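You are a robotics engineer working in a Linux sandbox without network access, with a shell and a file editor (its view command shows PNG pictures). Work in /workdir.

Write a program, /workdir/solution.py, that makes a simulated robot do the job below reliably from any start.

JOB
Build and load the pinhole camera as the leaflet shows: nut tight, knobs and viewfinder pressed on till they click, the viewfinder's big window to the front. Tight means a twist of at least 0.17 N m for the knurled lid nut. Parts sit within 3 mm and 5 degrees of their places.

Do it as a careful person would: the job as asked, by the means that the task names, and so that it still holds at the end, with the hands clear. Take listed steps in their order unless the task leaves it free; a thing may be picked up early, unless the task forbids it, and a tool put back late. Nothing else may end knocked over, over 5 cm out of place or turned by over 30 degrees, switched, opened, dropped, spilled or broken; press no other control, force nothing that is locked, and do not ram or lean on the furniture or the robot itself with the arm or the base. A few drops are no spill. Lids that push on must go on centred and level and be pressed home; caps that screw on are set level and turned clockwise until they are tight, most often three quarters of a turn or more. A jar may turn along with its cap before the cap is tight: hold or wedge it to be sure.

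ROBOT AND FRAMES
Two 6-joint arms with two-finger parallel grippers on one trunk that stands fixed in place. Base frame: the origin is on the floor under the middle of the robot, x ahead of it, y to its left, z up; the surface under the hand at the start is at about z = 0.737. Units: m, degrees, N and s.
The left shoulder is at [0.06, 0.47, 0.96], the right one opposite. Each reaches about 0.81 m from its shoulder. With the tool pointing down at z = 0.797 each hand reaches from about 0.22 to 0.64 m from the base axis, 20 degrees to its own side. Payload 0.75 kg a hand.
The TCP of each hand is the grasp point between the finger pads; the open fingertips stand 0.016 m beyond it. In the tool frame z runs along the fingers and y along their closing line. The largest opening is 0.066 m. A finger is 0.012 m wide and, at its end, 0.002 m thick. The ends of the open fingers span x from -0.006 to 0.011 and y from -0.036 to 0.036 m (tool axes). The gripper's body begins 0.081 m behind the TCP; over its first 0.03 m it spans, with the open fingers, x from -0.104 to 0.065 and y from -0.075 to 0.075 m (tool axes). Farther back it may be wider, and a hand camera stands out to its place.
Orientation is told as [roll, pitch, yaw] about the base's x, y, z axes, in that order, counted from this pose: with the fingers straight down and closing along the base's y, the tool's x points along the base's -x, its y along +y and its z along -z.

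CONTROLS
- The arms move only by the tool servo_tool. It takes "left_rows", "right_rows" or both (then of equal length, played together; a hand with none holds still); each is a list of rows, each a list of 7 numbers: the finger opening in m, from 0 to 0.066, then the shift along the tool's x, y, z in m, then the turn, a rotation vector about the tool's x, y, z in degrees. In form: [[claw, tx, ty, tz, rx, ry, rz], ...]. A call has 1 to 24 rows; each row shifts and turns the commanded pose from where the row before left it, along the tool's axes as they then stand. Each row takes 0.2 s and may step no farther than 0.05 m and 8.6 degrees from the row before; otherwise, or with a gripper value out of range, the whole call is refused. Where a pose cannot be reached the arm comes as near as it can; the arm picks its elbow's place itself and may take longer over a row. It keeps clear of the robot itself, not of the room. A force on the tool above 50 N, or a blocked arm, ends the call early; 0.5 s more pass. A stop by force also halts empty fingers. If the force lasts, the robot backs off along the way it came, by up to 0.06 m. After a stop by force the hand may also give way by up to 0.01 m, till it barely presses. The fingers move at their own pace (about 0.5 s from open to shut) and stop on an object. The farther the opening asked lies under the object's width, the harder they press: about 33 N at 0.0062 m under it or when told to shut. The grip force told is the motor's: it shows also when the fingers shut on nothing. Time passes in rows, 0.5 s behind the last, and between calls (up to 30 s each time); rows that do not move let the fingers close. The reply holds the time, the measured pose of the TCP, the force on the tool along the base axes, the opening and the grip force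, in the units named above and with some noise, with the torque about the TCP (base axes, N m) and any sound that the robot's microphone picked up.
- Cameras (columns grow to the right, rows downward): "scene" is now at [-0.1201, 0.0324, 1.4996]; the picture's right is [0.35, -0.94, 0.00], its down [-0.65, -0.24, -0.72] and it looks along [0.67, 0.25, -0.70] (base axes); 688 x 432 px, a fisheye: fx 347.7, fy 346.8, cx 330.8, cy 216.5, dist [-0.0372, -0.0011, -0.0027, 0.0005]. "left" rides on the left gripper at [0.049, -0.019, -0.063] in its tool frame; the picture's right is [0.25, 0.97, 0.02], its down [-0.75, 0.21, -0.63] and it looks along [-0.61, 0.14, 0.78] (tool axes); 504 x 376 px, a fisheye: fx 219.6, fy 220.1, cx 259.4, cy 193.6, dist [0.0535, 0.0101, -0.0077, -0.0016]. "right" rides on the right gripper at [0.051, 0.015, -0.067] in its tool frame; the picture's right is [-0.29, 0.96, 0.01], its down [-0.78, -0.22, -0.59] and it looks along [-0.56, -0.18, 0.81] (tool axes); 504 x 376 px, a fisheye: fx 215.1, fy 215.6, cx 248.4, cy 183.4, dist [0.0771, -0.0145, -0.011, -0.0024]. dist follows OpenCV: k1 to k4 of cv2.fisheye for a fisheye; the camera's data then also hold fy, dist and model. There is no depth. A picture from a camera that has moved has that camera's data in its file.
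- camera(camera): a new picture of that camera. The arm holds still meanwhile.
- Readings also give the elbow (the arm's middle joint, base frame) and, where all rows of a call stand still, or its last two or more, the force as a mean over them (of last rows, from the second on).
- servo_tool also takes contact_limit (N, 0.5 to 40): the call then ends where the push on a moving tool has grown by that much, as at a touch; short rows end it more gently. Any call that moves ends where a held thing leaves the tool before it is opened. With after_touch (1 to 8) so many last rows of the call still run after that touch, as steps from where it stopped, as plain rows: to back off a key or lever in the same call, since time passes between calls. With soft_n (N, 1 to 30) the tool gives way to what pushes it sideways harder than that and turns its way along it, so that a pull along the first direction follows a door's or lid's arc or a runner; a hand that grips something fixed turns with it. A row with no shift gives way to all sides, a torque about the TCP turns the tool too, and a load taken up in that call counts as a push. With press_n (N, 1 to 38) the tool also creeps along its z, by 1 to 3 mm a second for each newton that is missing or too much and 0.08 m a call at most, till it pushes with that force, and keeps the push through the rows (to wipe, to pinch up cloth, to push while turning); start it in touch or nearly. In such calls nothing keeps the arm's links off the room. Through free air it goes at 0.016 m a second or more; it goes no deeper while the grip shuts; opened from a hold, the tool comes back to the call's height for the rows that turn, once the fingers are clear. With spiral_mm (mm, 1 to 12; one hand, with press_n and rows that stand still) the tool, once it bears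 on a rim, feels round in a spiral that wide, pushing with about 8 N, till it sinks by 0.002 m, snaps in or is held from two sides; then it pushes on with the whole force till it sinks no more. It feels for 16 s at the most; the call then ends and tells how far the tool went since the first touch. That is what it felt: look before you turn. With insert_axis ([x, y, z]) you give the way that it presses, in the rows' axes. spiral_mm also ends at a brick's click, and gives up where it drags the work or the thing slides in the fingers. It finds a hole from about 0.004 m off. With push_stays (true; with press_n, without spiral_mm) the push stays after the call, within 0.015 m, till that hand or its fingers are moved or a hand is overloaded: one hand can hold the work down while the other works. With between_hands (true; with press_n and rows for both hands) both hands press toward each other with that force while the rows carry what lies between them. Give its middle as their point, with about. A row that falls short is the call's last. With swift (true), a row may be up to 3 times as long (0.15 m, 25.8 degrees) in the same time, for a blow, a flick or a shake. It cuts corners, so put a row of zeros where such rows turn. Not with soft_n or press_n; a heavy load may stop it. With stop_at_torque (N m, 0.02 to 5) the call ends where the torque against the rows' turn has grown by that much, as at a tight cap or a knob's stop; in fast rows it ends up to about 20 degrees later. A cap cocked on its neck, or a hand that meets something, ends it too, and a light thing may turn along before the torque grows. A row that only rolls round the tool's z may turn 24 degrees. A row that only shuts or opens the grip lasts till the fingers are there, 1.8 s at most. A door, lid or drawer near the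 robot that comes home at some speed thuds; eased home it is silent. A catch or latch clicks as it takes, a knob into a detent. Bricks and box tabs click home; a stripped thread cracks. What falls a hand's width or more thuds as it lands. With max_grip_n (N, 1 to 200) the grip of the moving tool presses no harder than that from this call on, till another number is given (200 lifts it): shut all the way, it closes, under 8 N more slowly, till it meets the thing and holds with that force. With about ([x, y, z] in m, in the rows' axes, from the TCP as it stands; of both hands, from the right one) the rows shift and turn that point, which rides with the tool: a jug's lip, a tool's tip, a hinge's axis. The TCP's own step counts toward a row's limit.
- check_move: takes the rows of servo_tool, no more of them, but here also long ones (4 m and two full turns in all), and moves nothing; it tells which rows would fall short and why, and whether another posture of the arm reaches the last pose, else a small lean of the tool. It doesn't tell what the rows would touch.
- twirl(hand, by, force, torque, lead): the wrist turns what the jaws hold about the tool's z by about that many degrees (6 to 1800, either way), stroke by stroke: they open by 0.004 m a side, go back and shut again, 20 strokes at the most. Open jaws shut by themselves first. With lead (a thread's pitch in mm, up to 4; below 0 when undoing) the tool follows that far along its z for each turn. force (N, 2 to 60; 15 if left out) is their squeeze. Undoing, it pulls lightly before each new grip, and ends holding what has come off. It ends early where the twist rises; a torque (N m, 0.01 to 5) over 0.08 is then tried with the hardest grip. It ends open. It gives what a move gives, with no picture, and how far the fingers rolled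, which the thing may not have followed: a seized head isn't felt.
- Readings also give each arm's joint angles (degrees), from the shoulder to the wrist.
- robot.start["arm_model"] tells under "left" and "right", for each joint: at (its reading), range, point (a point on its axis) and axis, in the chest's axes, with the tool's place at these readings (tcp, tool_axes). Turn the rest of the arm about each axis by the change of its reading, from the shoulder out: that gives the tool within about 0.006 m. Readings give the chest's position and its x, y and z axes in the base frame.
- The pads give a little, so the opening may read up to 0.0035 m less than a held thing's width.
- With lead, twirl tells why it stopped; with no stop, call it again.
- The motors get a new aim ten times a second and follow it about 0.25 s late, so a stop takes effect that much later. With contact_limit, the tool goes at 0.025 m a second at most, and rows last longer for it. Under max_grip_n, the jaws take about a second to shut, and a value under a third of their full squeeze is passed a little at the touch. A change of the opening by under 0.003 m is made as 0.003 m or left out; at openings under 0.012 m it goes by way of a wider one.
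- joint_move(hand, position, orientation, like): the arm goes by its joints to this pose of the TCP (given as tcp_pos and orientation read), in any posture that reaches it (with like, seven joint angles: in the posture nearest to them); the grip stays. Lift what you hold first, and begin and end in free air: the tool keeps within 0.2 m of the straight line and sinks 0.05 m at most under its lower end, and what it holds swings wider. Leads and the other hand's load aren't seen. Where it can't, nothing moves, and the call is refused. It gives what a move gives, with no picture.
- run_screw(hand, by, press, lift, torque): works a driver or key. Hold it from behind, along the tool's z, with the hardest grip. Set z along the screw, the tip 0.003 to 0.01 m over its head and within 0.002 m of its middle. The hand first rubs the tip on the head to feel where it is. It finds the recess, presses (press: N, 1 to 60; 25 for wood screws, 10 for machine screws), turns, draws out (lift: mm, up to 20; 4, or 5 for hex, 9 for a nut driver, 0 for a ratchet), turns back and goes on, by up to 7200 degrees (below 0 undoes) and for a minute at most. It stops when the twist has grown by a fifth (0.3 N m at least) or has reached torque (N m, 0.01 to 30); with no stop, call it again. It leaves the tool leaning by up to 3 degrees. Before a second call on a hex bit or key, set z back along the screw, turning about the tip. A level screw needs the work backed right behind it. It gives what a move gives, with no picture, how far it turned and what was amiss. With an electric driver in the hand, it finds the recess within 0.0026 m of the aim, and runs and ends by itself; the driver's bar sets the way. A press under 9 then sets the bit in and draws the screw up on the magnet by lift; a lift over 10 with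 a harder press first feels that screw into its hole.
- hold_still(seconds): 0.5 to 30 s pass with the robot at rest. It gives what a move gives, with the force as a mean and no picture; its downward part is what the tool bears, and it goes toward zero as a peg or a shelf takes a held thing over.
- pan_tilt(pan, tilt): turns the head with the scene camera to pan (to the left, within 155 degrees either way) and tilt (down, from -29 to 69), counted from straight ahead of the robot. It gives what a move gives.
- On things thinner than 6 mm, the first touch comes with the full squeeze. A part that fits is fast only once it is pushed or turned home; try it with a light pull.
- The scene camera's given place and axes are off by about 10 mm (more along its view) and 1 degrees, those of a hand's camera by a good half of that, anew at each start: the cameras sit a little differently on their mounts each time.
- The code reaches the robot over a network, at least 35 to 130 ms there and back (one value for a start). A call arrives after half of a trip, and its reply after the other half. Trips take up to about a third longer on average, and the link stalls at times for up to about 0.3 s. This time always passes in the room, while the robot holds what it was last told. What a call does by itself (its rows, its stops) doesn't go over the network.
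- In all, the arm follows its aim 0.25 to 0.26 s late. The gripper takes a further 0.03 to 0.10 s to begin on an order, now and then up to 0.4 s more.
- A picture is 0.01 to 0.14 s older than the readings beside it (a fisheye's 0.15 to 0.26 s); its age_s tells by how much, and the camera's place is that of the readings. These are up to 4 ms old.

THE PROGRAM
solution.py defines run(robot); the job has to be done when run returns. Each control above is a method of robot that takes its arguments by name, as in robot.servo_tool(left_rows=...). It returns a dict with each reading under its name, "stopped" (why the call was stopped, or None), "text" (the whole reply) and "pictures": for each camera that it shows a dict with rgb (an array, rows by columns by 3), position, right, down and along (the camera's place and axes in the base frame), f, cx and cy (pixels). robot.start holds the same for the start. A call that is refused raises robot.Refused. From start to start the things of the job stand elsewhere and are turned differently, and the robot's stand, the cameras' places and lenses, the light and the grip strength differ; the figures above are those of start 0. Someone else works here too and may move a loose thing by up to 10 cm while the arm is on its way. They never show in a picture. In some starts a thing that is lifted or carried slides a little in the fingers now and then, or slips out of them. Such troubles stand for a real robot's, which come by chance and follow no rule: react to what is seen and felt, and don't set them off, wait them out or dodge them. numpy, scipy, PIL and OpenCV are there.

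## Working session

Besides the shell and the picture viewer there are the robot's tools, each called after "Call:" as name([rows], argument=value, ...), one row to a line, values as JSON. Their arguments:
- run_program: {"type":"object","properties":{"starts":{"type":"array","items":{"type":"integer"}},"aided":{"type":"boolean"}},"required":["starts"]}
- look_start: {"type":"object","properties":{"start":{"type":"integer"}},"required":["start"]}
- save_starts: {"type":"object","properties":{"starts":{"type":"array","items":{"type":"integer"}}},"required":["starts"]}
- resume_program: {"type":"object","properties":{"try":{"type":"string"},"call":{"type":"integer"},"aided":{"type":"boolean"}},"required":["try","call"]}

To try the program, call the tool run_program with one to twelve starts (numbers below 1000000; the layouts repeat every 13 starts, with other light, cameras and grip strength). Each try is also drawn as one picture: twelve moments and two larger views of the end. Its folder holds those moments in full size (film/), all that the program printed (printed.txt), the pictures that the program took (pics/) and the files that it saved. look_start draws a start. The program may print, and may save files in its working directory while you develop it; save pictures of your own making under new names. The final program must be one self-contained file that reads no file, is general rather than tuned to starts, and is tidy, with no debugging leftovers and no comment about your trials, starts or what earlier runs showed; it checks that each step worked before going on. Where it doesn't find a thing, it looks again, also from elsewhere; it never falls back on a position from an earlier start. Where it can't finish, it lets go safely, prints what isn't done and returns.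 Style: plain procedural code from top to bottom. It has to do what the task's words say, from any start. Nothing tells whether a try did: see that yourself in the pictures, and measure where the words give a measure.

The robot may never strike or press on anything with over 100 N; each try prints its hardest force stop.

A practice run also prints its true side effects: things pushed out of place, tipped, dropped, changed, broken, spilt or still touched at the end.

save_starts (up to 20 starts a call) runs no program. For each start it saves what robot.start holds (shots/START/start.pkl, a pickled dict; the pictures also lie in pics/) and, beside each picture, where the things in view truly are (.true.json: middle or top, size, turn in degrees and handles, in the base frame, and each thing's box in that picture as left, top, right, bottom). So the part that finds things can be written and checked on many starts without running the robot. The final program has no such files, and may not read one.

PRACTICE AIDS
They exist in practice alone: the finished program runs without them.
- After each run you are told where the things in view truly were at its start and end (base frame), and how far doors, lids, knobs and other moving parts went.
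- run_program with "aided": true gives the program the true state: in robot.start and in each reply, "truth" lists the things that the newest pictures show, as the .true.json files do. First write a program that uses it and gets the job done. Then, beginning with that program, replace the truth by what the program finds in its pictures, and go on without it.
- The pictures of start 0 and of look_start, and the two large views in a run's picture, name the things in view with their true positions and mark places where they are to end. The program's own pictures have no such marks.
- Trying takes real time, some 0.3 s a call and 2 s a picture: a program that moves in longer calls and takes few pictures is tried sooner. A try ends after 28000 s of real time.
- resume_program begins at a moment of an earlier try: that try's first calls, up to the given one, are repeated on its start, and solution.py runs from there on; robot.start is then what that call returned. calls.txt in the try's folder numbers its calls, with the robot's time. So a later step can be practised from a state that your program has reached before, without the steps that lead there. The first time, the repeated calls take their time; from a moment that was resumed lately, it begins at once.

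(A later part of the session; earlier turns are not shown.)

View /tmp/a.png

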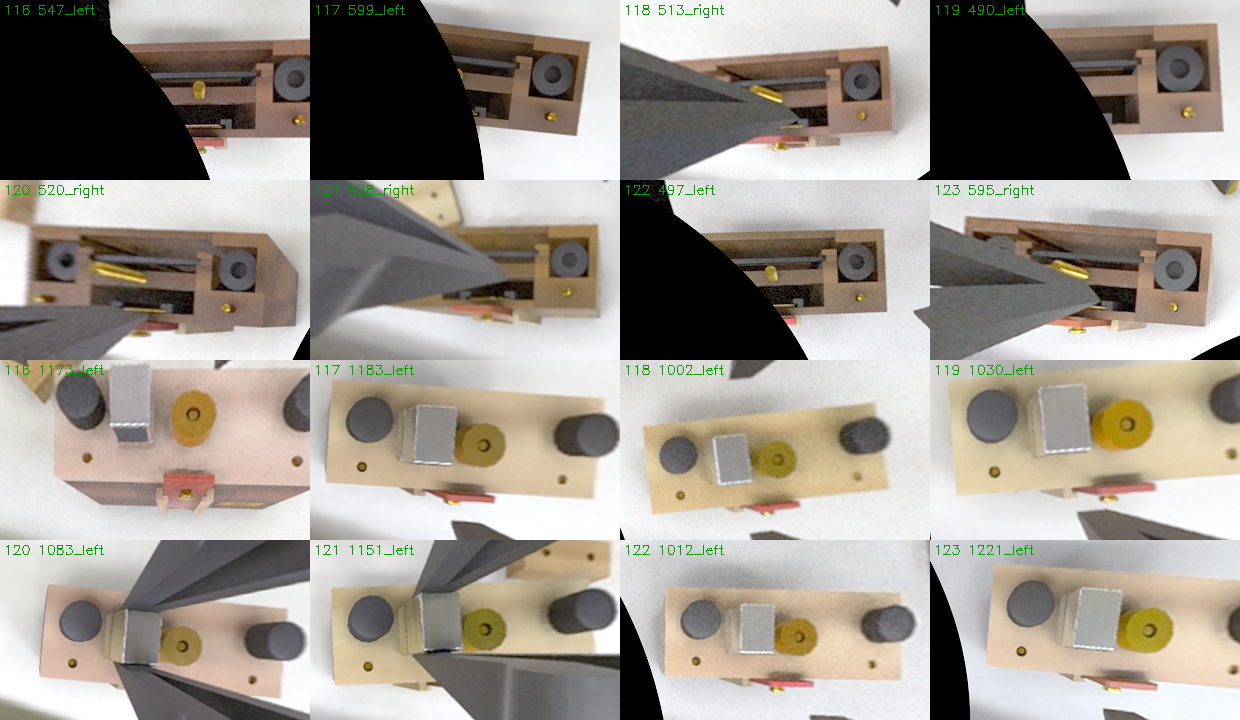

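Call:
run_program(starts=[124,125,126,127,128,129,130,131])

```text
start 124: the program ran to its end; ended at 2062 s after 1067 calls; force stops 0; side effects: none; picture: runs/050_start124/film.png
truly, at the start (base frame, m): pinhole camera body middle [0.572, 0.004, 0.791], turned -166.0 degrees; film roll middle [0.487, -0.278, 0.775], turned 73.0 degrees; empty spool middle [0.665, 0.129, 0.775], turned -80.0 degrees; frame mask middle [0.546, 0.324, 0.781], turned 91.0 degrees; pinhole plate middle [0.497, 0.323, 0.781], turned -89.0 degrees; shutter slide middle [0.449, 0.322, 0.783], turned -89.0 degrees; camera lid middle [0.384, -0.082, 0.75], turned -163.0 degrees; knurled lid nut middle [0.56, -0.111, 0.749], turned -178.0 degrees; winding knob middle [0.55, -0.193, 0.762], turned 73.0 degrees; winding knob middle [0.561, -0.239, 0.762], turned 167.0 degrees; viewfinder middle [0.483, 0.234, 0.754], turned 164.0 degrees; slide holder middle [0.499, 0.323, 0.751], turned -89.0 degrees; knob holder middle [0.556, -0.216, 0.752], turned -76.0 degrees
truly, at the end (base frame, m): pinhole camera body middle [0.322, 0.002, 0.791], turned -79.0 degrees; shutter slide middle [0.292, -0.004, 0.8], turned -79.0 degrees; camera lid middle [0.326, 0.002, 0.827], turned -79.0 degrees; knurled lid nut middle [0.324, 0.002, 0.834], turned 131.0 degrees; winding knob middle [0.344, -0.055, 0.828], turned 100.0 degrees; winding knob middle [0.321, 0.062, 0.828], turned -62.0 degrees; viewfinder middle [0.32, 0.033, 0.839], turned -80.0 degrees
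Searching for the parts.
The nut holds against a twist of 0.39 N m.
The camera is built and loaded.

start 125: the program ran to its end; ended at 2037 s after 1047 calls; force stops 0; side effects: none; picture: runs/050_start125/film.png
truly, at the start (base frame, m): pinhole camera body middle [0.595, 0.1, 0.776], turned -89.0 degrees; film roll middle [0.563, 0.273, 0.762], turned 139.0 degrees; empty spool middle [0.529, 0.353, 0.762], turned -170.0 degrees; frame mask middle [0.474, 0.384, 0.767], turned 82.0 degrees; pinhole plate middle [0.429, 0.39, 0.767], turned -98.0 degrees; shutter slide middle [0.385, 0.396, 0.769], turned -98.0 degrees; camera lid middle [0.556, -0.261, 0.738], turned -21.0 degrees; knurled lid nut middle [0.455, 0.027, 0.737], turned -101.0 degrees; winding knob middle [0.598, -0.116, 0.745], turned 2.0 degrees; winding knob middle [0.401, -0.204, 0.749], turned -11.0 degrees; viewfinder middle [0.657, 0.236, 0.741], turned 150.0 degrees; knob holder middle [0.41, -0.184, 0.74], turned -114.0 degrees; slide holder middle [0.431, 0.39, 0.739], turned -98.0 degrees
truly, at the end (base frame, m): pinhole camera body middle [0.322, -0.004, 0.776], turned -70.0 degrees; shutter slide middle [0.296, -0.014, 0.785], turned -70.0 degrees; camera lid middle [0.327, -0.003, 0.81], turned -69.0 degrees; knurled lid nut middle [0.324, -0.004, 0.816], turned 27.0 degrees; winding knob middle [0.352, -0.053, 0.811], turned -75.0 degrees; winding knob middle [0.313, 0.051, 0.811], turned 2.0 degrees; viewfinder middle [0.317, 0.024, 0.821], turned -72.0 degrees; slide holder middle [0.43, 0.39, 0.739], turned -98.0 degrees
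Searching for the parts.
The nut holds against a twist of 0.27 N m.
Searching for the knob.
The camera is built and loaded.

start 126: the program ran to its end; ended at 1962 s after 974 calls; force stops 0; side effects: none; picture: runs/050_start126/film.png
truly, at the start (base frame, m): pinhole camera body middle [0.577, 0.067, 0.792], turned -20.0 degrees; film roll middle [0.645, 0.188, 0.777], turned -105.0 degrees; empty spool middle [0.568, -0.254, 0.777], turned -175.0 degrees; frame mask middle [0.614, 0.342, 0.782], turned 91.0 degrees; pinhole plate middle [0.572, 0.341, 0.782], turned -89.0 degrees; shutter slide middle [0.526, 0.341, 0.784], turned -89.0 degrees; camera lid middle [0.679, -0.237, 0.754], turned 113.0 degrees; knurled lid nut middle [0.528, -0.158, 0.753], turned -16.0 degrees; winding knob middle [0.448, -0.196, 0.765], turned 169.0 degrees; winding knob middle [0.436, -0.237, 0.765], turned 30.0 degrees; viewfinder middle [0.454, 0.042, 0.758], turned 73.0 degrees; knob holder middle [0.442, -0.217, 0.756], turned -107.0 degrees
truly, at the end (base frame, m): pinhole camera body middle [0.315, -0.006, 0.792], turned -74.0 degrees; shutter slide middle [0.288, -0.013, 0.8], turned -74.0 degrees; camera lid middle [0.319, -0.005, 0.824], turned -74.0 degrees; knurled lid nut middle [0.316, -0.005, 0.831], turned -54.0 degrees; winding knob middle [0.309, 0.049, 0.825], turned 158.0 degrees; winding knob middle [0.34, -0.055, 0.825], turned 69.0 degrees; viewfinder middle [0.311, 0.022, 0.835], turned -73.0 degrees
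Searching for the parts.
The nut holds against a twist of 0.24 N m.
The camera is built and loaded.

start 127: the program ran to its end; ended at 1993 s after 1014 calls; force stops 0; side effects: none; picture: runs/050_start127/film.png
truly, at the start (base frame, m): pinhole camera body middle [0.541, 0.093, 0.796], turned 27.0 degrees; film roll middle [0.434, -0.296, 0.781], turned -48.0 degrees; empty spool middle [0.408, 0.137, 0.781], turned 92.0 degrees; frame mask middle [0.514, 0.291, 0.786], turned 64.0 degrees; pinhole plate middle [0.473, 0.312, 0.786], turned -116.0 degrees; shutter slide middle [0.432, 0.332, 0.788], turned -116.0 degrees; camera lid middle [0.656, -0.265, 0.757], turned 52.0 degrees; knurled lid nut middle [0.461, -0.06, 0.756], turned 67.0 degrees; winding knob middle [0.474, -0.158, 0.768], turned 180.0 degrees; winding knob middle [0.454, -0.198, 0.768], turned -121.0 degrees; knob holder middle [0.464, -0.178, 0.759], turned -117.0 degrees; slide holder middle [0.474, 0.311, 0.758], turned -116.0 degrees
truly, at the end (base frame, m): pinhole camera body middle [0.318, 0.001, 0.796], turned -79.0 degrees; shutter slide middle [0.29, -0.005, 0.804], turned -79.0 degrees; camera lid middle [0.322, 0.001, 0.83], turned -79.0 degrees; knurled lid nut middle [0.32, 0.001, 0.837], turned -20.0 degrees; winding knob middle [0.339, -0.053, 0.831], turned -156.0 degrees; winding knob middle [0.317, 0.058, 0.831], turned -129.0 degrees; viewfinder middle [0.317, 0.03, 0.841], turned -80.0 degrees; slide holder middle [0.47, 0.313, 0.758], turned -116.0 degrees
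Searching for the parts.
The left hand has lost the body.
Searching for the body.
Searching for the nut.
The nut holds against a twist of 0.29 N m.
The camera is built and loaded.

start 128: the program ran to its end; ended at 2110 s after 1105 calls; force stops 0; side effects: none; picture: runs/050_start128/film.png
truly, at the start (base frame, m): pinhole camera body middle [0.435, -0.299, 0.786], turned 92.0 degrees; film roll middle [0.381, 0.046, 0.771], turned -98.0 degrees; empty spool middle [0.517, -0.105, 0.771], turned -12.0 degrees; frame mask middle [0.559, 0.206, 0.776], turned 90.0 degrees; pinhole plate middle [0.513, 0.207, 0.776], turned -90.0 degrees; shutter slide middle [0.468, 0.207, 0.778], turned -92.0 degrees; camera lid middle [0.755, -0.321, 0.747], turned 21.0 degrees; winding knob middle [0.532, -0.29, 0.754], turned -51.0 degrees; winding knob middle [0.509, -0.385, 0.758], turned 170.0 degrees; viewfinder middle [0.614, 0.104, 0.751], turned -10.0 degrees; knob holder middle [0.514, -0.364, 0.749], turned -102.0 degrees; slide holder middle [0.515, 0.207, 0.748], turned -90.0 degrees
truly, at the end (base frame, m): pinhole camera body middle [0.313, 0.015, 0.786], turned -75.0 degrees; shutter slide middle [0.286, 0.007, 0.795], turned -74.0 degrees; camera lid middle [0.317, 0.017, 0.82], turned -74.0 degrees; knurled lid nut middle [0.315, 0.016, 0.827], turned -79.0 degrees; winding knob middle [0.308, 0.072, 0.821], turned 127.0 degrees; winding knob middle [0.338, -0.036, 0.821], turned -146.0 degrees; viewfinder middle [0.309, 0.045, 0.831], turned -75.0 degrees
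Searching for the parts.
The nut holds against a twist of 0.29 N m.
The camera is built and loaded.

start 129: the program ran to its end; ended at 2106 s after 1069 calls; force stops 0; side effects: none; picture: runs/050_start129/film.png
truly, at the start (base frame, m): pinhole camera body middle [0.452, -0.083, 0.791], turned -7.0 degrees; film roll middle [0.625, -0.181, 0.776], turned 51.0 degrees; empty spool middle [0.557, 0.209, 0.776], turned 126.0 degrees; frame mask middle [0.454, 0.227, 0.781], turned 149.0 degrees; pinhole plate middle [0.431, 0.189, 0.781], turned -31.0 degrees; shutter slide middle [0.408, 0.151, 0.783], turned 149.0 degrees; camera lid middle [0.702, -0.287, 0.751], turned -67.0 degrees; winding knob middle [0.568, -0.293, 0.763], turned 69.0 degrees; viewfinder middle [0.532, 0.096, 0.755], turned -166.0 degrees; slide holder middle [0.431, 0.188, 0.752], turned -31.0 degrees; camera leaflet middle [0.787, 0.121, 0.884], turned -68.0 degrees
truly, at the end (base frame, m): pinhole camera body middle [0.329, -0.004, 0.791], turned -76.0 degrees; shutter slide middle [0.3, -0.011, 0.8], turned -77.0 degrees; camera lid middle [0.333, -0.004, 0.826], turned -76.0 degrees; knurled lid nut middle [0.33, -0.004, 0.833], turned -89.0 degrees; winding knob middle [0.325, 0.054, 0.827], turned -175.0 degrees; winding knob middle [0.353, -0.059, 0.827], turned -53.0 degrees; viewfinder middle [0.326, 0.025, 0.838], turned -76.0 degrees
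Searching for the parts.
The nut holds against a twist of 0.36 N m.
The camera is built and loaded.

start 130: the program ran to its end; ended at 4095 s after 1537 calls; force stops 0; side effects: none; picture: runs/050_start130/film.png
truly, at the start (base frame, m): pinhole camera body middle [0.385, 0.053, 0.786], turned 62.0 degrees; film roll middle [0.633, 0.232, 0.77], turned 52.0 degrees; empty spool middle [0.454, 0.02, 0.77], turned 8.0 degrees; frame mask middle [0.57, 0.324, 0.775], turned 119.0 degrees; pinhole plate middle [0.53, 0.303, 0.775], turned -61.0 degrees; shutter slide middle [0.485, 0.278, 0.778], turned -63.0 degrees; camera lid middle [0.697, -0.274, 0.745], turned -51.0 degrees; knurled lid nut middle [0.667, -0.105, 0.743], turned 87.0 degrees; winding knob middle [0.643, -0.127, 0.752], turned -46.0 degrees; winding knob middle [0.521, -0.347, 0.752], turned -68.0 degrees; viewfinder middle [0.562, 0.194, 0.748], turned -72.0 degrees; knob holder middle [0.569, -0.25, 0.747], turned 91.0 degrees; slide holder middle [0.529, 0.302, 0.746], turned -61.0 degrees
truly, at the end (base frame, m): pinhole camera body middle [0.326, 0.003, 0.786], turned -75.0 degrees; film roll middle [0.633, 0.232, 0.77], turned 52.0 degrees; empty spool middle [0.454, 0.02, 0.77], turned 8.0 degrees; frame mask middle [0.34, 0.006, 0.778], turned 105.0 degrees; pinhole plate middle [0.53, 0.303, 0.775], turned -61.0 degrees; shutter slide middle [0.485, 0.278, 0.778], turned -62.0 degrees; camera lid middle [0.697, -0.274, 0.745], turned -51.0 degrees; winding knob middle [0.521, -0.347, 0.752], turned -68.0 degrees; viewfinder middle [0.562, 0.194, 0.748], turned -72.0 degrees
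Searching for the parts.
Searching for the plate, the shutter.
Searching for the slide holder, the plate, the shutter.
Searching for the plate.
Searching for the plate.
Searching for the plate.
Searching for the plate.
Searching for the plate.
Searching for the plate.
Searching for the plate.
Searching for the plate.
Searching for the plate.
Searching for the plate.
Searching for the plate.
Searching for the plate.
Searching for the plate.
Searching for the plate.
Searching for the plate.
Searching for the plate.
Not done: fit the plate, fit the shutter, fit the film, fit the spool, fit the lid, fit the nut, tighten the nut, fit the knob, fit the second knob, fit the finder.

start 131: the program ran to its end; ended at 1908 s after 993 calls; force stops 0; side effects: none; picture: runs/050_start131/film.png
truly, at the start (base frame, m): pinhole camera body middle [0.374, 0.069, 0.785], turned -111.0 degrees; film roll middle [0.61, 0.034, 0.771], turned -104.0 degrees; empty spool middle [0.424, -0.004, 0.771], turned 93.0 degrees; frame mask middle [0.632, 0.28, 0.776], turned 83.0 degrees; pinhole plate middle [0.586, 0.286, 0.776], turned -97.0 degrees; shutter slide middle [0.541, 0.292, 0.778], turned -97.0 degrees; camera lid middle [0.652, -0.403, 0.747], turned -11.0 degrees; winding knob middle [0.577, -0.236, 0.758], turned 46.0 degrees; winding knob middle [0.569, -0.28, 0.758], turned 76.0 degrees; viewfinder middle [0.578, 0.203, 0.75], turned -105.0 degrees; knob holder middle [0.573, -0.258, 0.749], turned -100.0 degrees
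truly, at the end (base frame, m): pinhole camera body middle [0.322, 0.0, 0.785], turned -74.0 degrees; shutter slide middle [0.294, -0.007, 0.794], turned -74.0 degrees; camera lid middle [0.326, 0.001, 0.819], turned -74.0 degrees; knurled lid nut middle [0.324, 0.0, 0.826], turned -107.0 degrees; winding knob middle [0.317, 0.056, 0.82], turned 29.0 degrees; winding knob middle [0.347, -0.052, 0.82], turned 103.0 degrees; viewfinder middle [0.318, 0.029, 0.83], turned -75.0 degrees
Searching for the parts.
The nut holds against a twist of 0.30 N m.
The camera is built and loaded.
```

View /workdir/runs/050_start130/film.png

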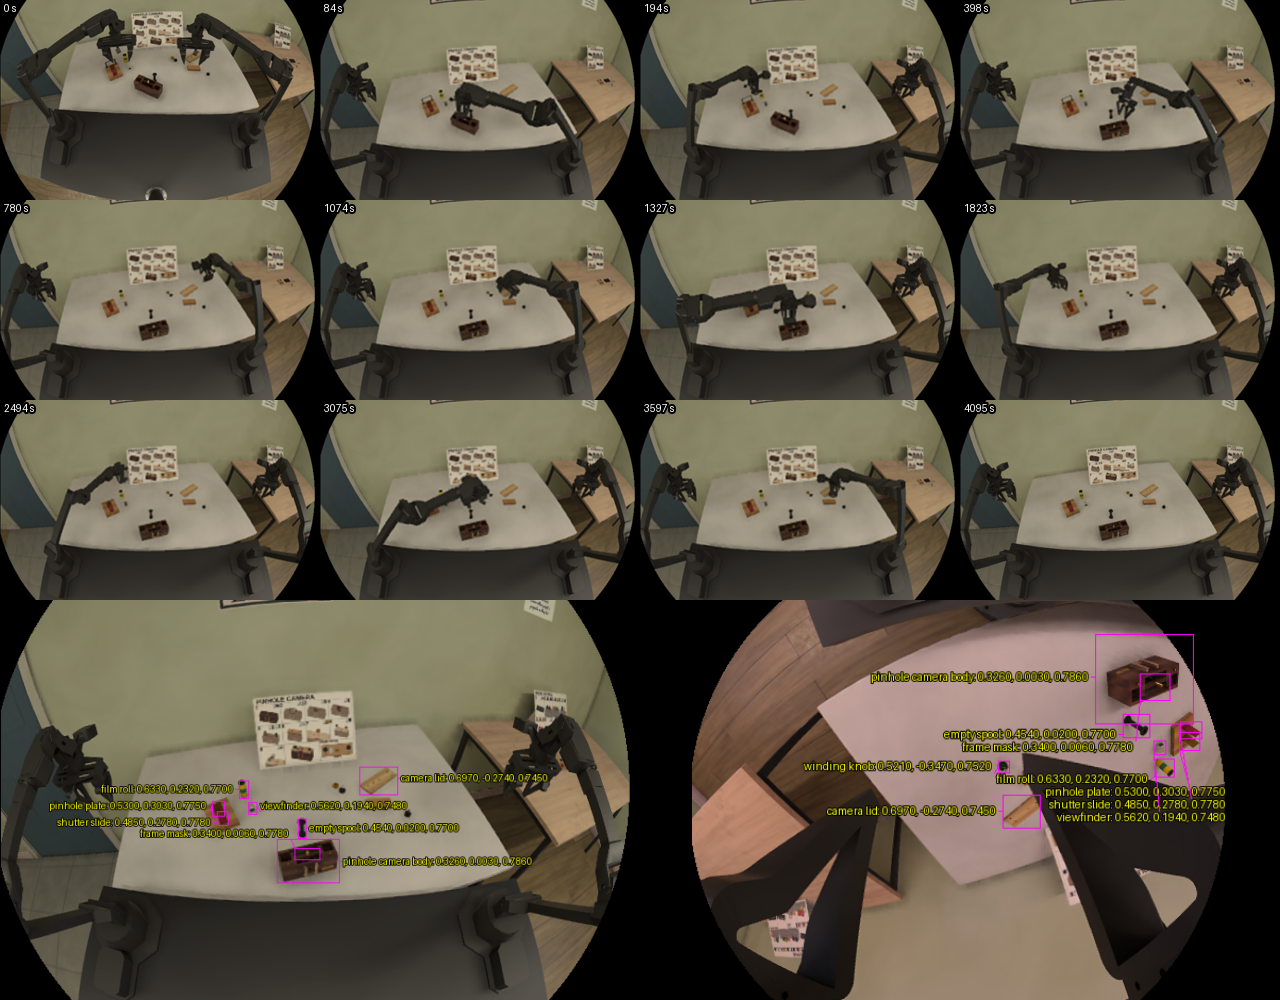

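```bash
cd /workdir && ls src dev && wc -l src/*.py && ls runs/050_start130 && ls runs/050_start130/pics | wc -l && head -c 3000 runs/050_start130/calls.txt
```

```text
dev:
G.pkl
aimdrift.py
base0.py
blob.py
bodyq.py
calls.py
cover.py
crop.py
dropped.py
ed.py
exp_collect.py
exp_common.py
exp_m1.py
exp_m2.py
fallen.py
gt.py
harness.py
holders.py
inject.py
inject2.py
inject3.py
inject4.py
inside.py
knobs.py
lands.py
leadtest.py
leadtest2.py
lies.py
lint.py
mkres.py
nut.py
onbody.py
parts.py
plot.py
pr.py
qs.py
rubs.py
show.py
slips.py
sv.py
t_blobs.py
t_bodyin.py
t_drag.py
t_rec.py
t_steady.py
tile.py
trk.py
v.py
w.py
x_lift.py
zv.py

src:
a_geom.py
b_shapes.py
c_vision.py
d_arm.py
e_look.py
f_space.py
g_find.py
gg_survey.py
h_grasp.py
i_handle.py
ii_over.py
j_seat.py
k_fasten.py
m_main.py
    79 src/a_geom.py
    98 src/b_shapes.py
   163 src/c_vision.py
   246 src/d_arm.py
   188 src/e_look.py
   247 src/f_space.py
   255 src/g_find.py
   367 src/gg_survey.py
   164 src/h_grasp.py
   356 src/i_handle.py
    68 src/ii_over.py
   273 src/j_seat.py
   213 src/k_fasten.py
   192 src/m_main.py
  2909 total
calls.txt
film
film.png
pics
printed.txt
solution.py
1160
1 1.6 s servo_tool
2 3.2 s servo_tool
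3 6.9 s servo_tool
4 10.5 s servo_tool
5 11.7 s pan_tilt
6 11.8 s camera
7 18.2 s servo_tool
8 18.2 s camera
9 23.2 s servo_tool
10 23.3 s camera
11 26.2 s servo_tool
12 26.3 s camera
13 30.8 s servo_tool
14 30.9 s camera
15 37.2 s servo_tool
16 37.3 s camera
17 42.1 s servo_tool
18 42.2 s camera
19 48.1 s servo_tool
20 52.9 s servo_tool
21 52.9 s camera
22 58.7 s servo_tool
23 58.8 s camera
24 64.6 s servo_tool
25 64.7 s camera
26 71.3 s servo_tool
27 72.1 s servo_tool
28 72.2 s camera
29 77.5 s servo_tool
30 77.6 s camera
31 84.3 s servo_tool
32 84.3 s camera
33 91.4 s servo_tool
34 91.4 s camera
35 95.2 s servo_tool
36 95.3 s camera
37 98.4 s servo_tool
38 99.8 s servo_tool
39 99.8 s camera
40 103.0 s servo_tool
41 103.0 s camera
42 107.7 s servo_tool
43 111.0 s servo_tool
44 111.1 s camera
45 114.0 s servo_tool
46 114.1 s camera
47 117.2 s servo_tool
48 117.2 s camera
49 120.3 s servo_tool
50 120.4 s camera
51 126.3 s servo_tool
52 130.3 s servo_tool
53 130.3 s camera
54 134.0 s servo_tool
55 134.0 s camera
56 139.2 s servo_tool
57 143.0 s servo_tool
58 143.0 s camera
59 147.6 s servo_tool
60 147.7 s camera
61 150.4 s servo_tool
62 150.5 s camera
63 160.3 s servo_tool
64 160.4 s camera
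65 164.1 s servo_tool
66 164.2 s camera
67 172.6 s servo_tool
68 177.1 s servo_tool
69 177.2 s camera
70 182.8 s servo_tool
71 182.9 s camera
72 189.7 s servo_tool
73 194.2 s servo_tool
74 194.3 s camera
75 199.5 s servo_tool
76 200.9 s servo_tool
77 200.9 s camera
78 206.6 s servo_tool
79 212.2 s servo_tool
80 213.4 s servo_tool
81 213.5 s camera
82 220.2 s servo_tool
83 221.2 s servo_tool
84 221.2 s camera
85 225.7 s servo_tool
86 229.4 s servo_tool
87 229.5 s camera
88 234.4 s servo_tool
89 234.5 s camera
90 245.7 s servo_tool
91 245.8 s camera
92 250.3 s servo_tool
93 250.4 s camera
94 261.1 s servo_tool
95 262.1 s servo_tool
96 262.1 s camera
97 267.9 s servo_tool
98 268.6 s servo_tool
99 268.7 s camera
100 278.3 s servo_tool
101 278.4 s camera
102 283.1 s servo_tool
103 283.1 s camera
104 294.3 s servo_tool
105 294.4 s camera
106 300.5 s servo_tool
107 302.2 s servo_tool
108 302.3 s camera
109 311.4 s servo_tool
110 312.8 s servo_tool
111 312.8 s camera
112 318.3 s servo_tool
113 318.4 s camera
114 319.6 s servo_tool
115 321.4 s servo_tool
116 323.6 s servo_tool
117 325.0 s servo_tool
118 326.2 s servo_tool
119 327.2 s servo_tool
120 329.9 s servo_tool
121 332.1 s servo_tool
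122 332.1 s camera
123 336.0 s servo_tool
124 337.6 s servo_tool
125 339.2 s servo_tool
126 344.6 s servo_tool
127 346.0 s servo_tool
128 348.4 s servo_tool
129 350.1 s servo_tool
130 351.5 s servo_tool
131 353.7 s servo_tool
132 354.7 s servo_tool
133 357.9 s servo_tool
134 359.1 s servo_tool
135 359.2 s camera
136 364.7 s servo_tool
137 366.1 s servo_tool
138 371.2 s servo_tool
139 371.3 s camera
140 376.2 s servo_tool
141 376.3 s camera
142 382.5 s servo_tool
143 384.3 s servo_tool
144 384.4 s camera
145 389.9 s servo_tool
146 390.0 s camera
14
```

```bash
cd /workdir && cat src/gg_survey.py
```

```text
# ---------------------------------------------------------------- searching the table

FIRST_LOOKS = ((0, 60, 0.26), (60, 60, 0.22), (30, 40, 0.23), (-60, 45, 0.22), (120, 65, 0.2), (-120, 65, 0.2))   # side, slope, distance
CLOSE_LOOKS = ((0, 70, 0.19), (100, 70, 0.16), (-100, 70, 0.16), (-10, 30, 0.2), (70, 30, 0.17))
TOP_LOOKS = ((-15, 62), (65, 48))
SWEEP = ((0.48, 0.34), (0.7, 0.38), (0.66, 0.12), (0.46, 0.08))
GREY, GOLDEN = (-1, 0, 2), (0, 2.5, -3.2)       # weights of red, green and blue that give nothing on the body's wood and in its chambers
SPOT_HEIGHT = 8 * MM            # of a spot to look at, over the surface that a thing may lie on


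def missing(job):
    held = [job[hand]["holds"] for hand in HANDS]
    return [name for name in RESTS if name not in (*job["places"], *job["fitted"], *held)]


def unexplained(job, views):
    """Spots where all views show something that is not known yet, as (point, size) pairs, the likeliest first."""
    grid = np.mgrid[0.24:0.86:0.003, -0.58:0.58:0.003]
    points = np.dstack([*grid, np.full(grid[0].shape, job["table"] + SPOT_HEIGHT)])
    looks, finds = 0, 0
    for view in views:
        pixels = project(view, points)
        known = np.isfinite(cast_all(view, surroundings(job, None), pixels.reshape(-1, 2))[0]).reshape(grid[0].shape)
        in_sight = ndimage.binary_erosion((sample(view["free"], pixels) > 0.99) & ~known, iterations=3, border_value=1)
        in_sight &= unit(view["pose"][:3, 3] - points)[..., 2] > 0.55
        thing, sharp = (sample(layer, pixels) > 0.5 for layer in standing_out(view))
        coloured = np.abs(tones(sample(view["image"], pixels))[..., 1:]).sum(2) > 0.2
        outlined = ndimage.binary_closing(sharp & in_sight, iterations=4)
        looks, finds = looks + in_sight, finds + (ndimage.binary_dilation(outlined | thing & coloured) & in_sight)
    blobs, count = ndimage.label(ndimage.binary_opening(finds > 0.72 * looks))
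    spots = []
    for blob in (blobs == number for number in range(1, count + 1)):
        if blob.sum() >= 14:
            weight = blob.sum() * min(1, looks[blob].mean() / 3) * (1 if blob[:-1, 1:-1].sum() == blob.sum() else 0.005)
            middle = points[blob][ndimage.gaussian_filter(blob * 1.0, 8, mode="constant")[blob].argmax()]
            spots.append((weight, middle, 0.003 * np.sqrt(blob.sum())))
    return [spot[1:] for spot in sorted(spots, key=lambda spot: -spot[0])]


def body_from_afar(job, view):
    """The likeliest pose of the body anywhere on the table, by its colours and its outline. None if nothing is like it."""
    fits = [(0.0, None)]
    for spot in np.mgrid[0.36:0.7:0.15, -0.375:0.4:0.15].reshape(2, -1).T:
        for area, pose in colour_matches(job, view, "body", UPRIGHT, spot, 0.08)[:3]:
            if area > 0.002 and in_work_area(apply(pose, job["shapes"]["body"]["edge_points"])).all():
                found = fit_edges([view], job["shapes"]["body"], pose, freedom(pose, (10, 10, 10), (1, 1, 8)), reaches=(5, 3, 2))
                fits.append((area * found["share"] ** 2, pose))
    note("body from afar", sorted(round(fit[0] * 1e4) for fit in fits)[::-1])
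    return max(fits, key=lambda fit: fit[0])[1]


def spot_body(job, pan):
    """Place the leaflet and the body roughly, from the head's camera. Gives whether something like the body shows."""
    take_reading(job, job["robot"].pan_tilt(pan=pan, tilt=45))
    job.update(places={}, sightings=[], overview=snap(job, "scene"))
    find_leaflet(job, [job["overview"]])
    body = body_from_afar(job, job["overview"])
    if body is not None:
        job["places"]["body"] = body
    return body is not None


def seek_body(job, view):
    """The best fit of the body to a view whose camera may still be some way off its believed place."""
    body, shape = job["places"]["body"], job["shapes"]["body"]
    starts = [body] + [pose for _, pose in colour_matches(job, view, "body", UPRIGHT, body[:3, 3], 0.11)[:3]]
    best = {"share": 0.0}
    for attempt in range(24):
        start = shift(job["dice"].normal(size=3) * 8 * MM * (attempt >= 4)) @ starts[attempt % 4]
        for pose in (start, spun(start, np.pi)):
            found = fit_edges([view], shape, pose, np.diag([0.02] * 3 + [0.1] * 3), reaches=(24, 16, 10, 5, 3, 2)[2 * (attempt == 0):])
            best = max(best, found, key=lambda fit: fit["share"] * (fit.get("count", 0) > 120))
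        if best["share"] > 0.72:
            break
    return best


def study_body(job, looks):
    """Look at the body from several sides with each hand, and calibrate by that. Gives whether all sightings agree."""
    job["stand"] += 1
    views, misfit = [], np.inf
    for hand in nearest_first(job["places"]["body"][:3, 3]):
        make_way(job, hand)
        for side, slope, distance in looks:
            point = apply(job["places"]["body"], 0.055 * Z)
            view = look_at(job, hand, point, distance, slope * DEG, heading(point - SHOULDER[hand]) + side * DEG, ("body",), 0.03)
            found = seek_body(job, view) if view else {"share": 0}
            if found["share"] > 0.55:
                note_body(job, view, found)
                misfit = calibrate(job)
                views = [{**v, "pose": tool_pose(job, v["camera"], v["q"]) @ job[v["camera"]]["mount"]} for v in views + [view]]
                if missing(job):
                    find_leaflet(job, [job["overview"], *views])
            note("  body", hand, found["share"], misfit, job["scale"], job["table"] / MM, job["places"]["body"][:2, 3] / MM, heading(job["places"]["body"][:, 0]) / DEG)
    if misfit < 2.5 and all(sum(view["camera"] == hand for view in views) >= 3 for hand in HANDS):
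        return True
    job["sightings"] = [sighting for sighting in job["sightings"] if sighting["stand"] != job["stand"]]
    return False


def look_near(job, point, distance, slope, axis=None, ignore=()):
    """Look at a point with the nearer hand, or else the other; if an axis (a heading) is given, along it from either end."""
    for hand in nearest_first(point):
        outward = heading(point - SHOULDER[hand])
        make_way(job, hand)
        view = look_at(job, hand, point, distance, slope, None if axis is None else outward + wrap(2 * (axis - outward)) / 2, ignore, 0.012)
        if view:
            return view
    return None


def see_into(job, holder):
    """Find which of the missing parts stand in a holder."""
    names = [name for name in NESTS[holder][0] if name in missing(job)]
    pose = job["places"][holder]
    side = job["dice"].choice((-30, 30)) * DEG
    view = names and look_near(job, apply(pose, 0.03 * Z), 0.19, 58 * DEG, heading(pose[:, 1]) + side, (holder, *NESTS[holder][0]))
    if view and update_holder(job, [view], holder):
        fill_nests(job, view, holder, names)
    elif view:
        forget(job, holder)


def fill_nests(job, view, holder, names):
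    """Match parts to the free nests of a holder, by how their outlines and colours fit a view."""
    nests = [job["places"][holder] @ shift(np.array(nest) * job["scale"] * MM) for nest in NESTS[holder][1]]
    nests = [nest for nest in nests if clearance(job, np.append(apply(nest, 0.012 * Z), 0)[None], (holder,)) > 0.012]
    scores, poses = np.zeros((len(names), len(nests))), {}
    for row, column in np.ndindex(scores.shape):
        for way in range(1 + (names[row] == "shutter")):
            pose = nests[column] @ turn(Z * np.pi * way)
            found = fit_resting(job, [view], names[row], pose, 1.0)
            score = found["share"] + found["area"] / (1500 * MM ** 2)
            if score > max(0.55, scores[row, column]):
                scores[row, column], poses[row, column] = score, pose
    note("  nests", holder, names, scores.ravel() * 100)
    for row, column in zip(*linear_sum_assignment(scores, maximize=True)):
        if scores[row, column]:
            job["places"][names[row]] = poses[row, column]


def tones_at(job, view, points, placed):
    """The tones with which some points show in a view. None if the hand or one of some (shape, pose) pairs hides any."""
    pixels = project(view, points)
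    fingers = ndimage.map_coordinates(view["fingers"], pixels.T[::-1], order=0, cval=np.inf)
    nearest = np.minimum(cast_all(view, placed, pixels)[0], fingers)
    if sample(view["free"], pixels).min() < 0.5 or np.any(nearest < np.linalg.norm(points - view["pose"][:3, 3], axis=1) - 9 * MM):
        return None
    return tones(sample(cv2.GaussianBlur(view["image"], (0, 0), 0.8), pixels))


def peg_evidence(job, view, name, pose):
    """From -1 to 1: how surely a view shows the peg of the lid or the body where a pose has it; 0 if it would be hidden."""
    peg = apply(pose, np.array(PEGS[name]) * job["scale"] * MM)
    sight = unit(peg - view["pose"][:3, 3])
    across = unit(np.cross(sight, view["pose"][:3, 1]))
    patch = peg + np.mgrid[-4.5:4.6:0.75, -4.5:4.6:0.75].reshape(2, -1).T @ [across, np.cross(sight, across)] * MM
    tone = tones_at(job, view, patch, [(job["shapes"][name], pose), *surroundings(job, name)])
    return 0.0 if tone is None else np.clip((tone[:, 2].std() - 0.06) / 0.03, -1, 1)


def facing_evidence(job, view, name, pose):
    """From -1 to 1: how well the face that a view shows of the shutter or the viewfinder agrees with a pose.

    The shutter has a light boss on its front; the viewfinder has a dark eyehole on its back, and an even window on its front."""
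    eye = apply(inv(pose), view["pose"][:3, 3])
    x, z = (np.mgrid[-8:8.1:0.5, 40:60:0.5] if name == "shutter" else np.mgrid[-5.5:5.6:0.5, 10.5:17.6:0.5]).reshape(2, -1)
    face = np.column_stack([x, 0 * x + np.sign(eye[1]) * (2 if name == "shutter" else 13), z]) * job["scale"] * MM
    tone = tones_at(job, view, apply(pose, face), surroundings(job, name))
    if tone is None:
        return 0.0
    squareness = min(1, 2 * abs(unit(eye - face.mean(0))[1])) ** 2
    if name == "shutter":
        return squareness * (eye[1] < 0) * np.clip((np.median(tone[:, 1]) - np.percentile(tone[:, 1], 3) - 0.22) / 0.12, -1, 1)
    return squareness * np.sign(eye[1]) / 2 * np.clip((np.percentile(tone[:, 0], 65) - np.percentile(tone[:, 0], 3) - 0.38) / 0.2, -1, 1)


def ways_round(job, name, pose):
    """The poses in which the shutter or the viewfinder would have about the same outline as in one pose, which comes first."""
    return [turned_over(job, name, pose, axis) for axis in (0 * X, Z, X, Y)[:4 if name == "shutter" and not holder_of(job, name) else 2]]


def check_way_round(job, name):
    """Look at the front or back of a part whose outline is the same both ways, and turn its known pose round if need be."""
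    pose = job["places"][name]
    evidence = np.array([20 * part_skin(job, name, way)[:, 2].min() for way in ways_round(job, name, pose)])
    for side, slope in job["dice"].uniform(-4, 4, (4, 2)) + ((10, 35), (-20, 45), (25, 25), (-5, 50)):
        view = look_near(job, apply(pose, job["shapes"][name]["high"] * 0.7 * Z), 0.15, slope * DEG, heading(pose[:, 1]) + side * DEG, (name,))
        found = view and refit(job, [view], name, pose, freedom(pose, (4, 4, 0.5), (0.1, 0.1, 1)))
        if found and found["share"] < SEEN and np.ptp(evidence) < 0.2:
            return forget(job, name)
        if found and found["share"] > SEEN:
            evidence += [facing_evidence(job, view, name, way) for way in ways_round(job, name, found["pose"])]
        note("  way round", name, evidence - evidence.min())
        if np.sum(evidence > evidence.max() - 1.3) == 1:
            break
    job["places"][name] = ways_round(job, name, pose)[evidence.argmax()]
    if np.ptp(evidence) > 0.8 or len(evidence) > 2:         # a shutter that lies on its boss is checked again in the hand
        job["either_way"].remove(name)


def holder_of(job, name):
    """The holder that a part stands in, or None."""
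    pose = job["places"].get(name)
    for holder, (names, _) in NESTS.items():
        if name in names and pose is not None and holder in job["places"] and abs(pose[2, 2]) > 0.8:
            if distance_to(job["shapes"][holder], job["places"][holder], pose[None, :3, 3])[0] < 0:
                return holder
    return None


def forget(job, name):
    """Take a thing that is no longer where it was as missing, along with the holder it stood in and all else in that."""
    holder = name if name in NESTS else holder_of(job, name)
    note("  forget", name, holder)
    job["forgotten"].append(name)
    for other in [name, holder] + [other for other in job["places"] if holder and holder_of(job, other) == holder]:
        if other in job["places"]:
            job["last_seen"][other] = job["places"].pop(other)[:3, 3]


def right_way_up(job, views, name, pose):
    """Of a thing's pose and the one upside down with about the same outline: the one that its peg shows, or the handier one."""
    if name in PEGS:
        ways = [(0.3, pose), (0.0, turned_over(job, name, pose, Y))]
        note("  peg", [[round(float(peg_evidence(job, view, name, way[1])), 1) for view in views] for way in ways])
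        return max(ways, key=lambda way: way[0] + 0.2 * way[1][2, 2] + sum(peg_evidence(job, view, name, way[1]) for view in views))[1]
    return turned_over(job, name, pose, X * (name in ("mask", "plate", "nut", *REELS) and pose[2, 2] < 0))


def identify(job, spot, size, axis):
    """Look closely at a spot and place the missing thing that lies there. Gives its name or None, and the views taken.

    Unless it is surely seen standing there, a look from another side is added: it may have fallen and lean on something."""
    names, spread, level = missing(job), 0.02 + 0.3 * size, {**job, "table": spot[2] - SPOT_HEIGHT}
    view = look_near(job, spot, 0.17 + 0.5 * size, 60 * DEG, axis)
    views, found = [view], view and recognise(level, [view], names, spot, spread)
    doubtful = [name for name in SEATS if name in SLIDES or job["forgotten"].count(name) > 1]
    plain = found and found["name"] not in (doubtful if found["share"] > SURE else SEATS)
    if view and not plain and len(names) <= 3:
        views.append(look_near(job, spot, 0.17 + 0.3 * size, 50 * DEG, heading(spot - view["pose"][:3, 3]) + np.pi / 2))
        if views[1]:
            resting = found, recognise(level, views[::-1], names, spot, spread)
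            parts = [name for name in names if name in SEATS and not (found and name == found["name"] == "finder")]
            found = recognise_fallen(job, views, parts, spot, spread, resting)
    note(" spot", spot / MM, size / MM, len(views), found and (found["name"], round(found["share"], 2), round(found["area"] * 1e6), round(float(found["pose"][2, 2]), 1)))
    views = [view for view in views if view]
    if found:
        job["places"][found["name"]] = right_way_up(job, views, found["name"], found["pose"])
    return found and found["name"], views


def tops(job):
    """The spots on the flat things that a part may have fallen on, as (point, size) pairs."""
    heights = {"slide holder": 16, "knob holder": 18, "lid": LID}
    return [(np.append(job["places"][name][:2, 3], job["table"] + height * job["scale"] * MM + SPOT_HEIGHT),
             2 * job["shapes"][name]["high"][:2].max()) for name, height in heights.items() if name in job["places"]]


def recognise_on_body(job, views, spot):
    """Which missing part lies on the body or sticks in it in some views, and at what pose. None if none does."""
    names, level = [name for name in missing(job) if name in SEATS], {**job, "table": spot[2] - SPOT_HEIGHT}
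    resting = [recognise(level, order, names, spot, 0.07) for order in (views, views[::-1])]
    resting += [{"name": name, "pose": job["places"]["body"] @ shift(2 * MM * Z) @ seat_poses(job, name)[0]} for name in names if name in KNOBS]
    found = recognise_fallen(job, views, names, spot, 0.07, resting, on_body=True)
    note(" on body", len(views), found and (found["name"], round(found["share"], 2), round(found["area"] * 1e6), round(float(found["pose"][2, 2]), 1)))
    return found if found and is_on_body(job, found["name"], found["pose"]) else None


def is_on_body(job, name, pose):
    """Whether a part at a pose lies on the body or sticks in it."""
    skin = part_skin(job, name, pose)[:, :3]
    return name in SEATS and skin[:, 2].min() > job["table"] + 3 * MM and sunk_in_body(job, skin)[0].max() > -0.02


def shows_in_seat(job, view, name, proud):
    """Whether a view shows the top of an inner part that stands in its seat, too high by some amount."""
    round_top = np.array([(0.72 * np.cos(angle), 0.72 * np.sin(angle), 0.99) for angle in np.arange(0, 360, 15) * DEG])
    top = apply(job["places"]["body"] @ seat_poses(job, name)[0], round_top * job["shapes"][name]["high"] + proud * Z)
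    tint = sample(view["image"], project(view, top)) @ (GOLDEN if name == "plate" else GREY)
    return tones_at(job, view, top, []) is not None and np.percentile(tint, 30) > 0.08


def mask_in_chamber(job, views):
    """The pose of the mask if some views show its top bar in the rear chamber, upright or on its side. None if they don't."""
    body, size = job["places"]["body"], job["scale"] * MM
    x, y = np.mgrid[-31:31.1:0.5, 3:22.6:0.5]
    most, pose = 120, None
    for rest, height in ((UPRIGHT, 64), (ON_LEFT, 70)):
        points = apply(body, np.dstack([x, y, 0 * x + FLOOR + height]) * size)
        grey = np.all([sample(view["image"], project(view, points)) @ GREY > 0.05 for view in views], 0)
        blobs, count = ndimage.label(ndimage.maximum_filter1d(grey, 21, 0))
        for bar in (grey & (blobs == number) for number in range(1, count + 1)):
            if bar.sum() > most and np.ptp(x[bar]) > max(24, 3 * np.ptp(y[bar])):
                (slope, offset), middle = np.polyfit(x[bar], y[bar], 1), x[bar].min() + x[bar].max()
                place = shift(np.array([middle, offset + slope * middle, FLOOR + height / 2]) * size)
                most, pose = bar.sum(), body @ place @ turn(Z * slope) @ rest @ shift(-job["shapes"]["mask"]["middle"])
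    return pose


def count_as_fitted(job, name):
    """Take a part as a piece of the body from now on."""
    job["fitted"].append(name)
    set_scale(job, job["scale"])


def search_body(job):
    """Look over the body from four sides for a missing part that has fallen on it or into it."""
    spot = apply(job["places"]["body"], ((TOP + LID * ("lid" in job["fitted"])) * job["scale"] * MM + SPOT_HEIGHT) * Z)
    views, job["unknown_height"] = [], 1.8 * UNKNOWN_HEIGHT
    for hand in HANDS:
        make_way(job, hand)
        for side, slope in TOP_LOOKS + job["dice"].uniform(-8, 8, (2, 2)):
            bearing = heading(spot - SHOULDER[hand]) + SIDE[hand] * side * DEG
            views.append(look_at(job, hand, spot, 0.2, slope * DEG, bearing, ("body",), 0.01, wide=True))
    views, job["unknown_height"] = [view for view in views if view], 0.0
    views = [{**view, "pose": job["places"]["body"] @ inv(body) @ view["pose"]} if body is not None else view
             for view in views for body in [body_in(job, view)]]
    found = len(views) > 1 and recognise_on_body(job, views, spot)
    if found:
        job["places"][found["name"]] = right_way_up(job, views, found["name"], found["pose"])
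    for name in set(INSIDE) & set(missing(job)):
        sightings = [sum(shows_in_seat(job, view, name, proud) for view in views) for proud in (0, 6 * MM * (name in REELS))]
        if max(sightings) > 1 and push_home(job, name):
            count_as_fitted(job, name)
    standing = mask_in_chamber(job, views) if "mask" in missing(job) and len(views) > 2 else None
    if standing is not None:
        job["places"]["mask"] = standing


def remoteness(job, spot):
    """From 0 to 1.5: how far a spot lies from where the missing things were last."""
    return min(float(np.clip(length((spot - job["last_seen"].get(name, spot))[:2]) / 0.2 - 0.6, 0, 1.5)) for name in missing(job))


def survey(job):
    """Sweep the table with both hands' cameras, then take a close look at whatever is not known yet."""
    sought, views, tried = missing(job), [], []
    print("Searching for the " + (", the ".join(sought) if len(sought) < len(SEATS) else "parts") + ".")
    for hand in HANDS:
        rise(job, hand, max(0.0, job["table"] + 0.12 - tool_pose(job, hand)[2, 3]))
    job["unknown_height"] = UNKNOWN_HEIGHT
    for hand in sorted(HANDS, key=lambda hand: -np.abs(job[hand]["q"] - PARKED).max()):
        make_way(job, hand)
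        for x, y in SWEEP + job["dice"].uniform(-0.02, 0.02, (len(SWEEP), 2)):
            views.append(look_at(job, hand, np.array([x, -SIDE[hand] * y, job["table"]]), 0.33, 62 * DEG, SIDE[hand] * 10 * DEG, ("body",), 0.03))
    views = [view for view in views if view]
    find_leaflet(job, [job["overview"], *views])
    for holder in set(NESTS) & set(job["places"]):
        see_into(job, holder)
    while missing(job) and len(tried) < 2 * len(sought) + 7:
        spots = unexplained(job, views)[:len(sought) + 4] + tops(job) * (len(sought) <= 3)
        spots = [(sum(length(spot - other) < 0.02 for other in tried), spot, size) for spot, size in spots]
        visits, spot, size = min(spots, key=lambda option: option[0] + remoteness(job, option[1]), default=(3, None, 0))
        if visits > 2:
            break
        name, close_views = identify(job, spot, size, job["dice"].uniform(0, np.pi) if visits else None)
        if name in NESTS:
            see_into(job, name)
        views += close_views
        tried += [] if name in job["places"] else [spot]
    if 0 < len(set(missing(job)) & set(SEATS)) <= 3 and "body" in job["places"]:
        search_body(job)
    job["unknown_height"] = 0.0
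    job["either_way"] |= {"shutter", "finder"} & set(sought)
    job["not_found"] = len(missing(job))
    note("survey", missing(job), against_truth(job))
```

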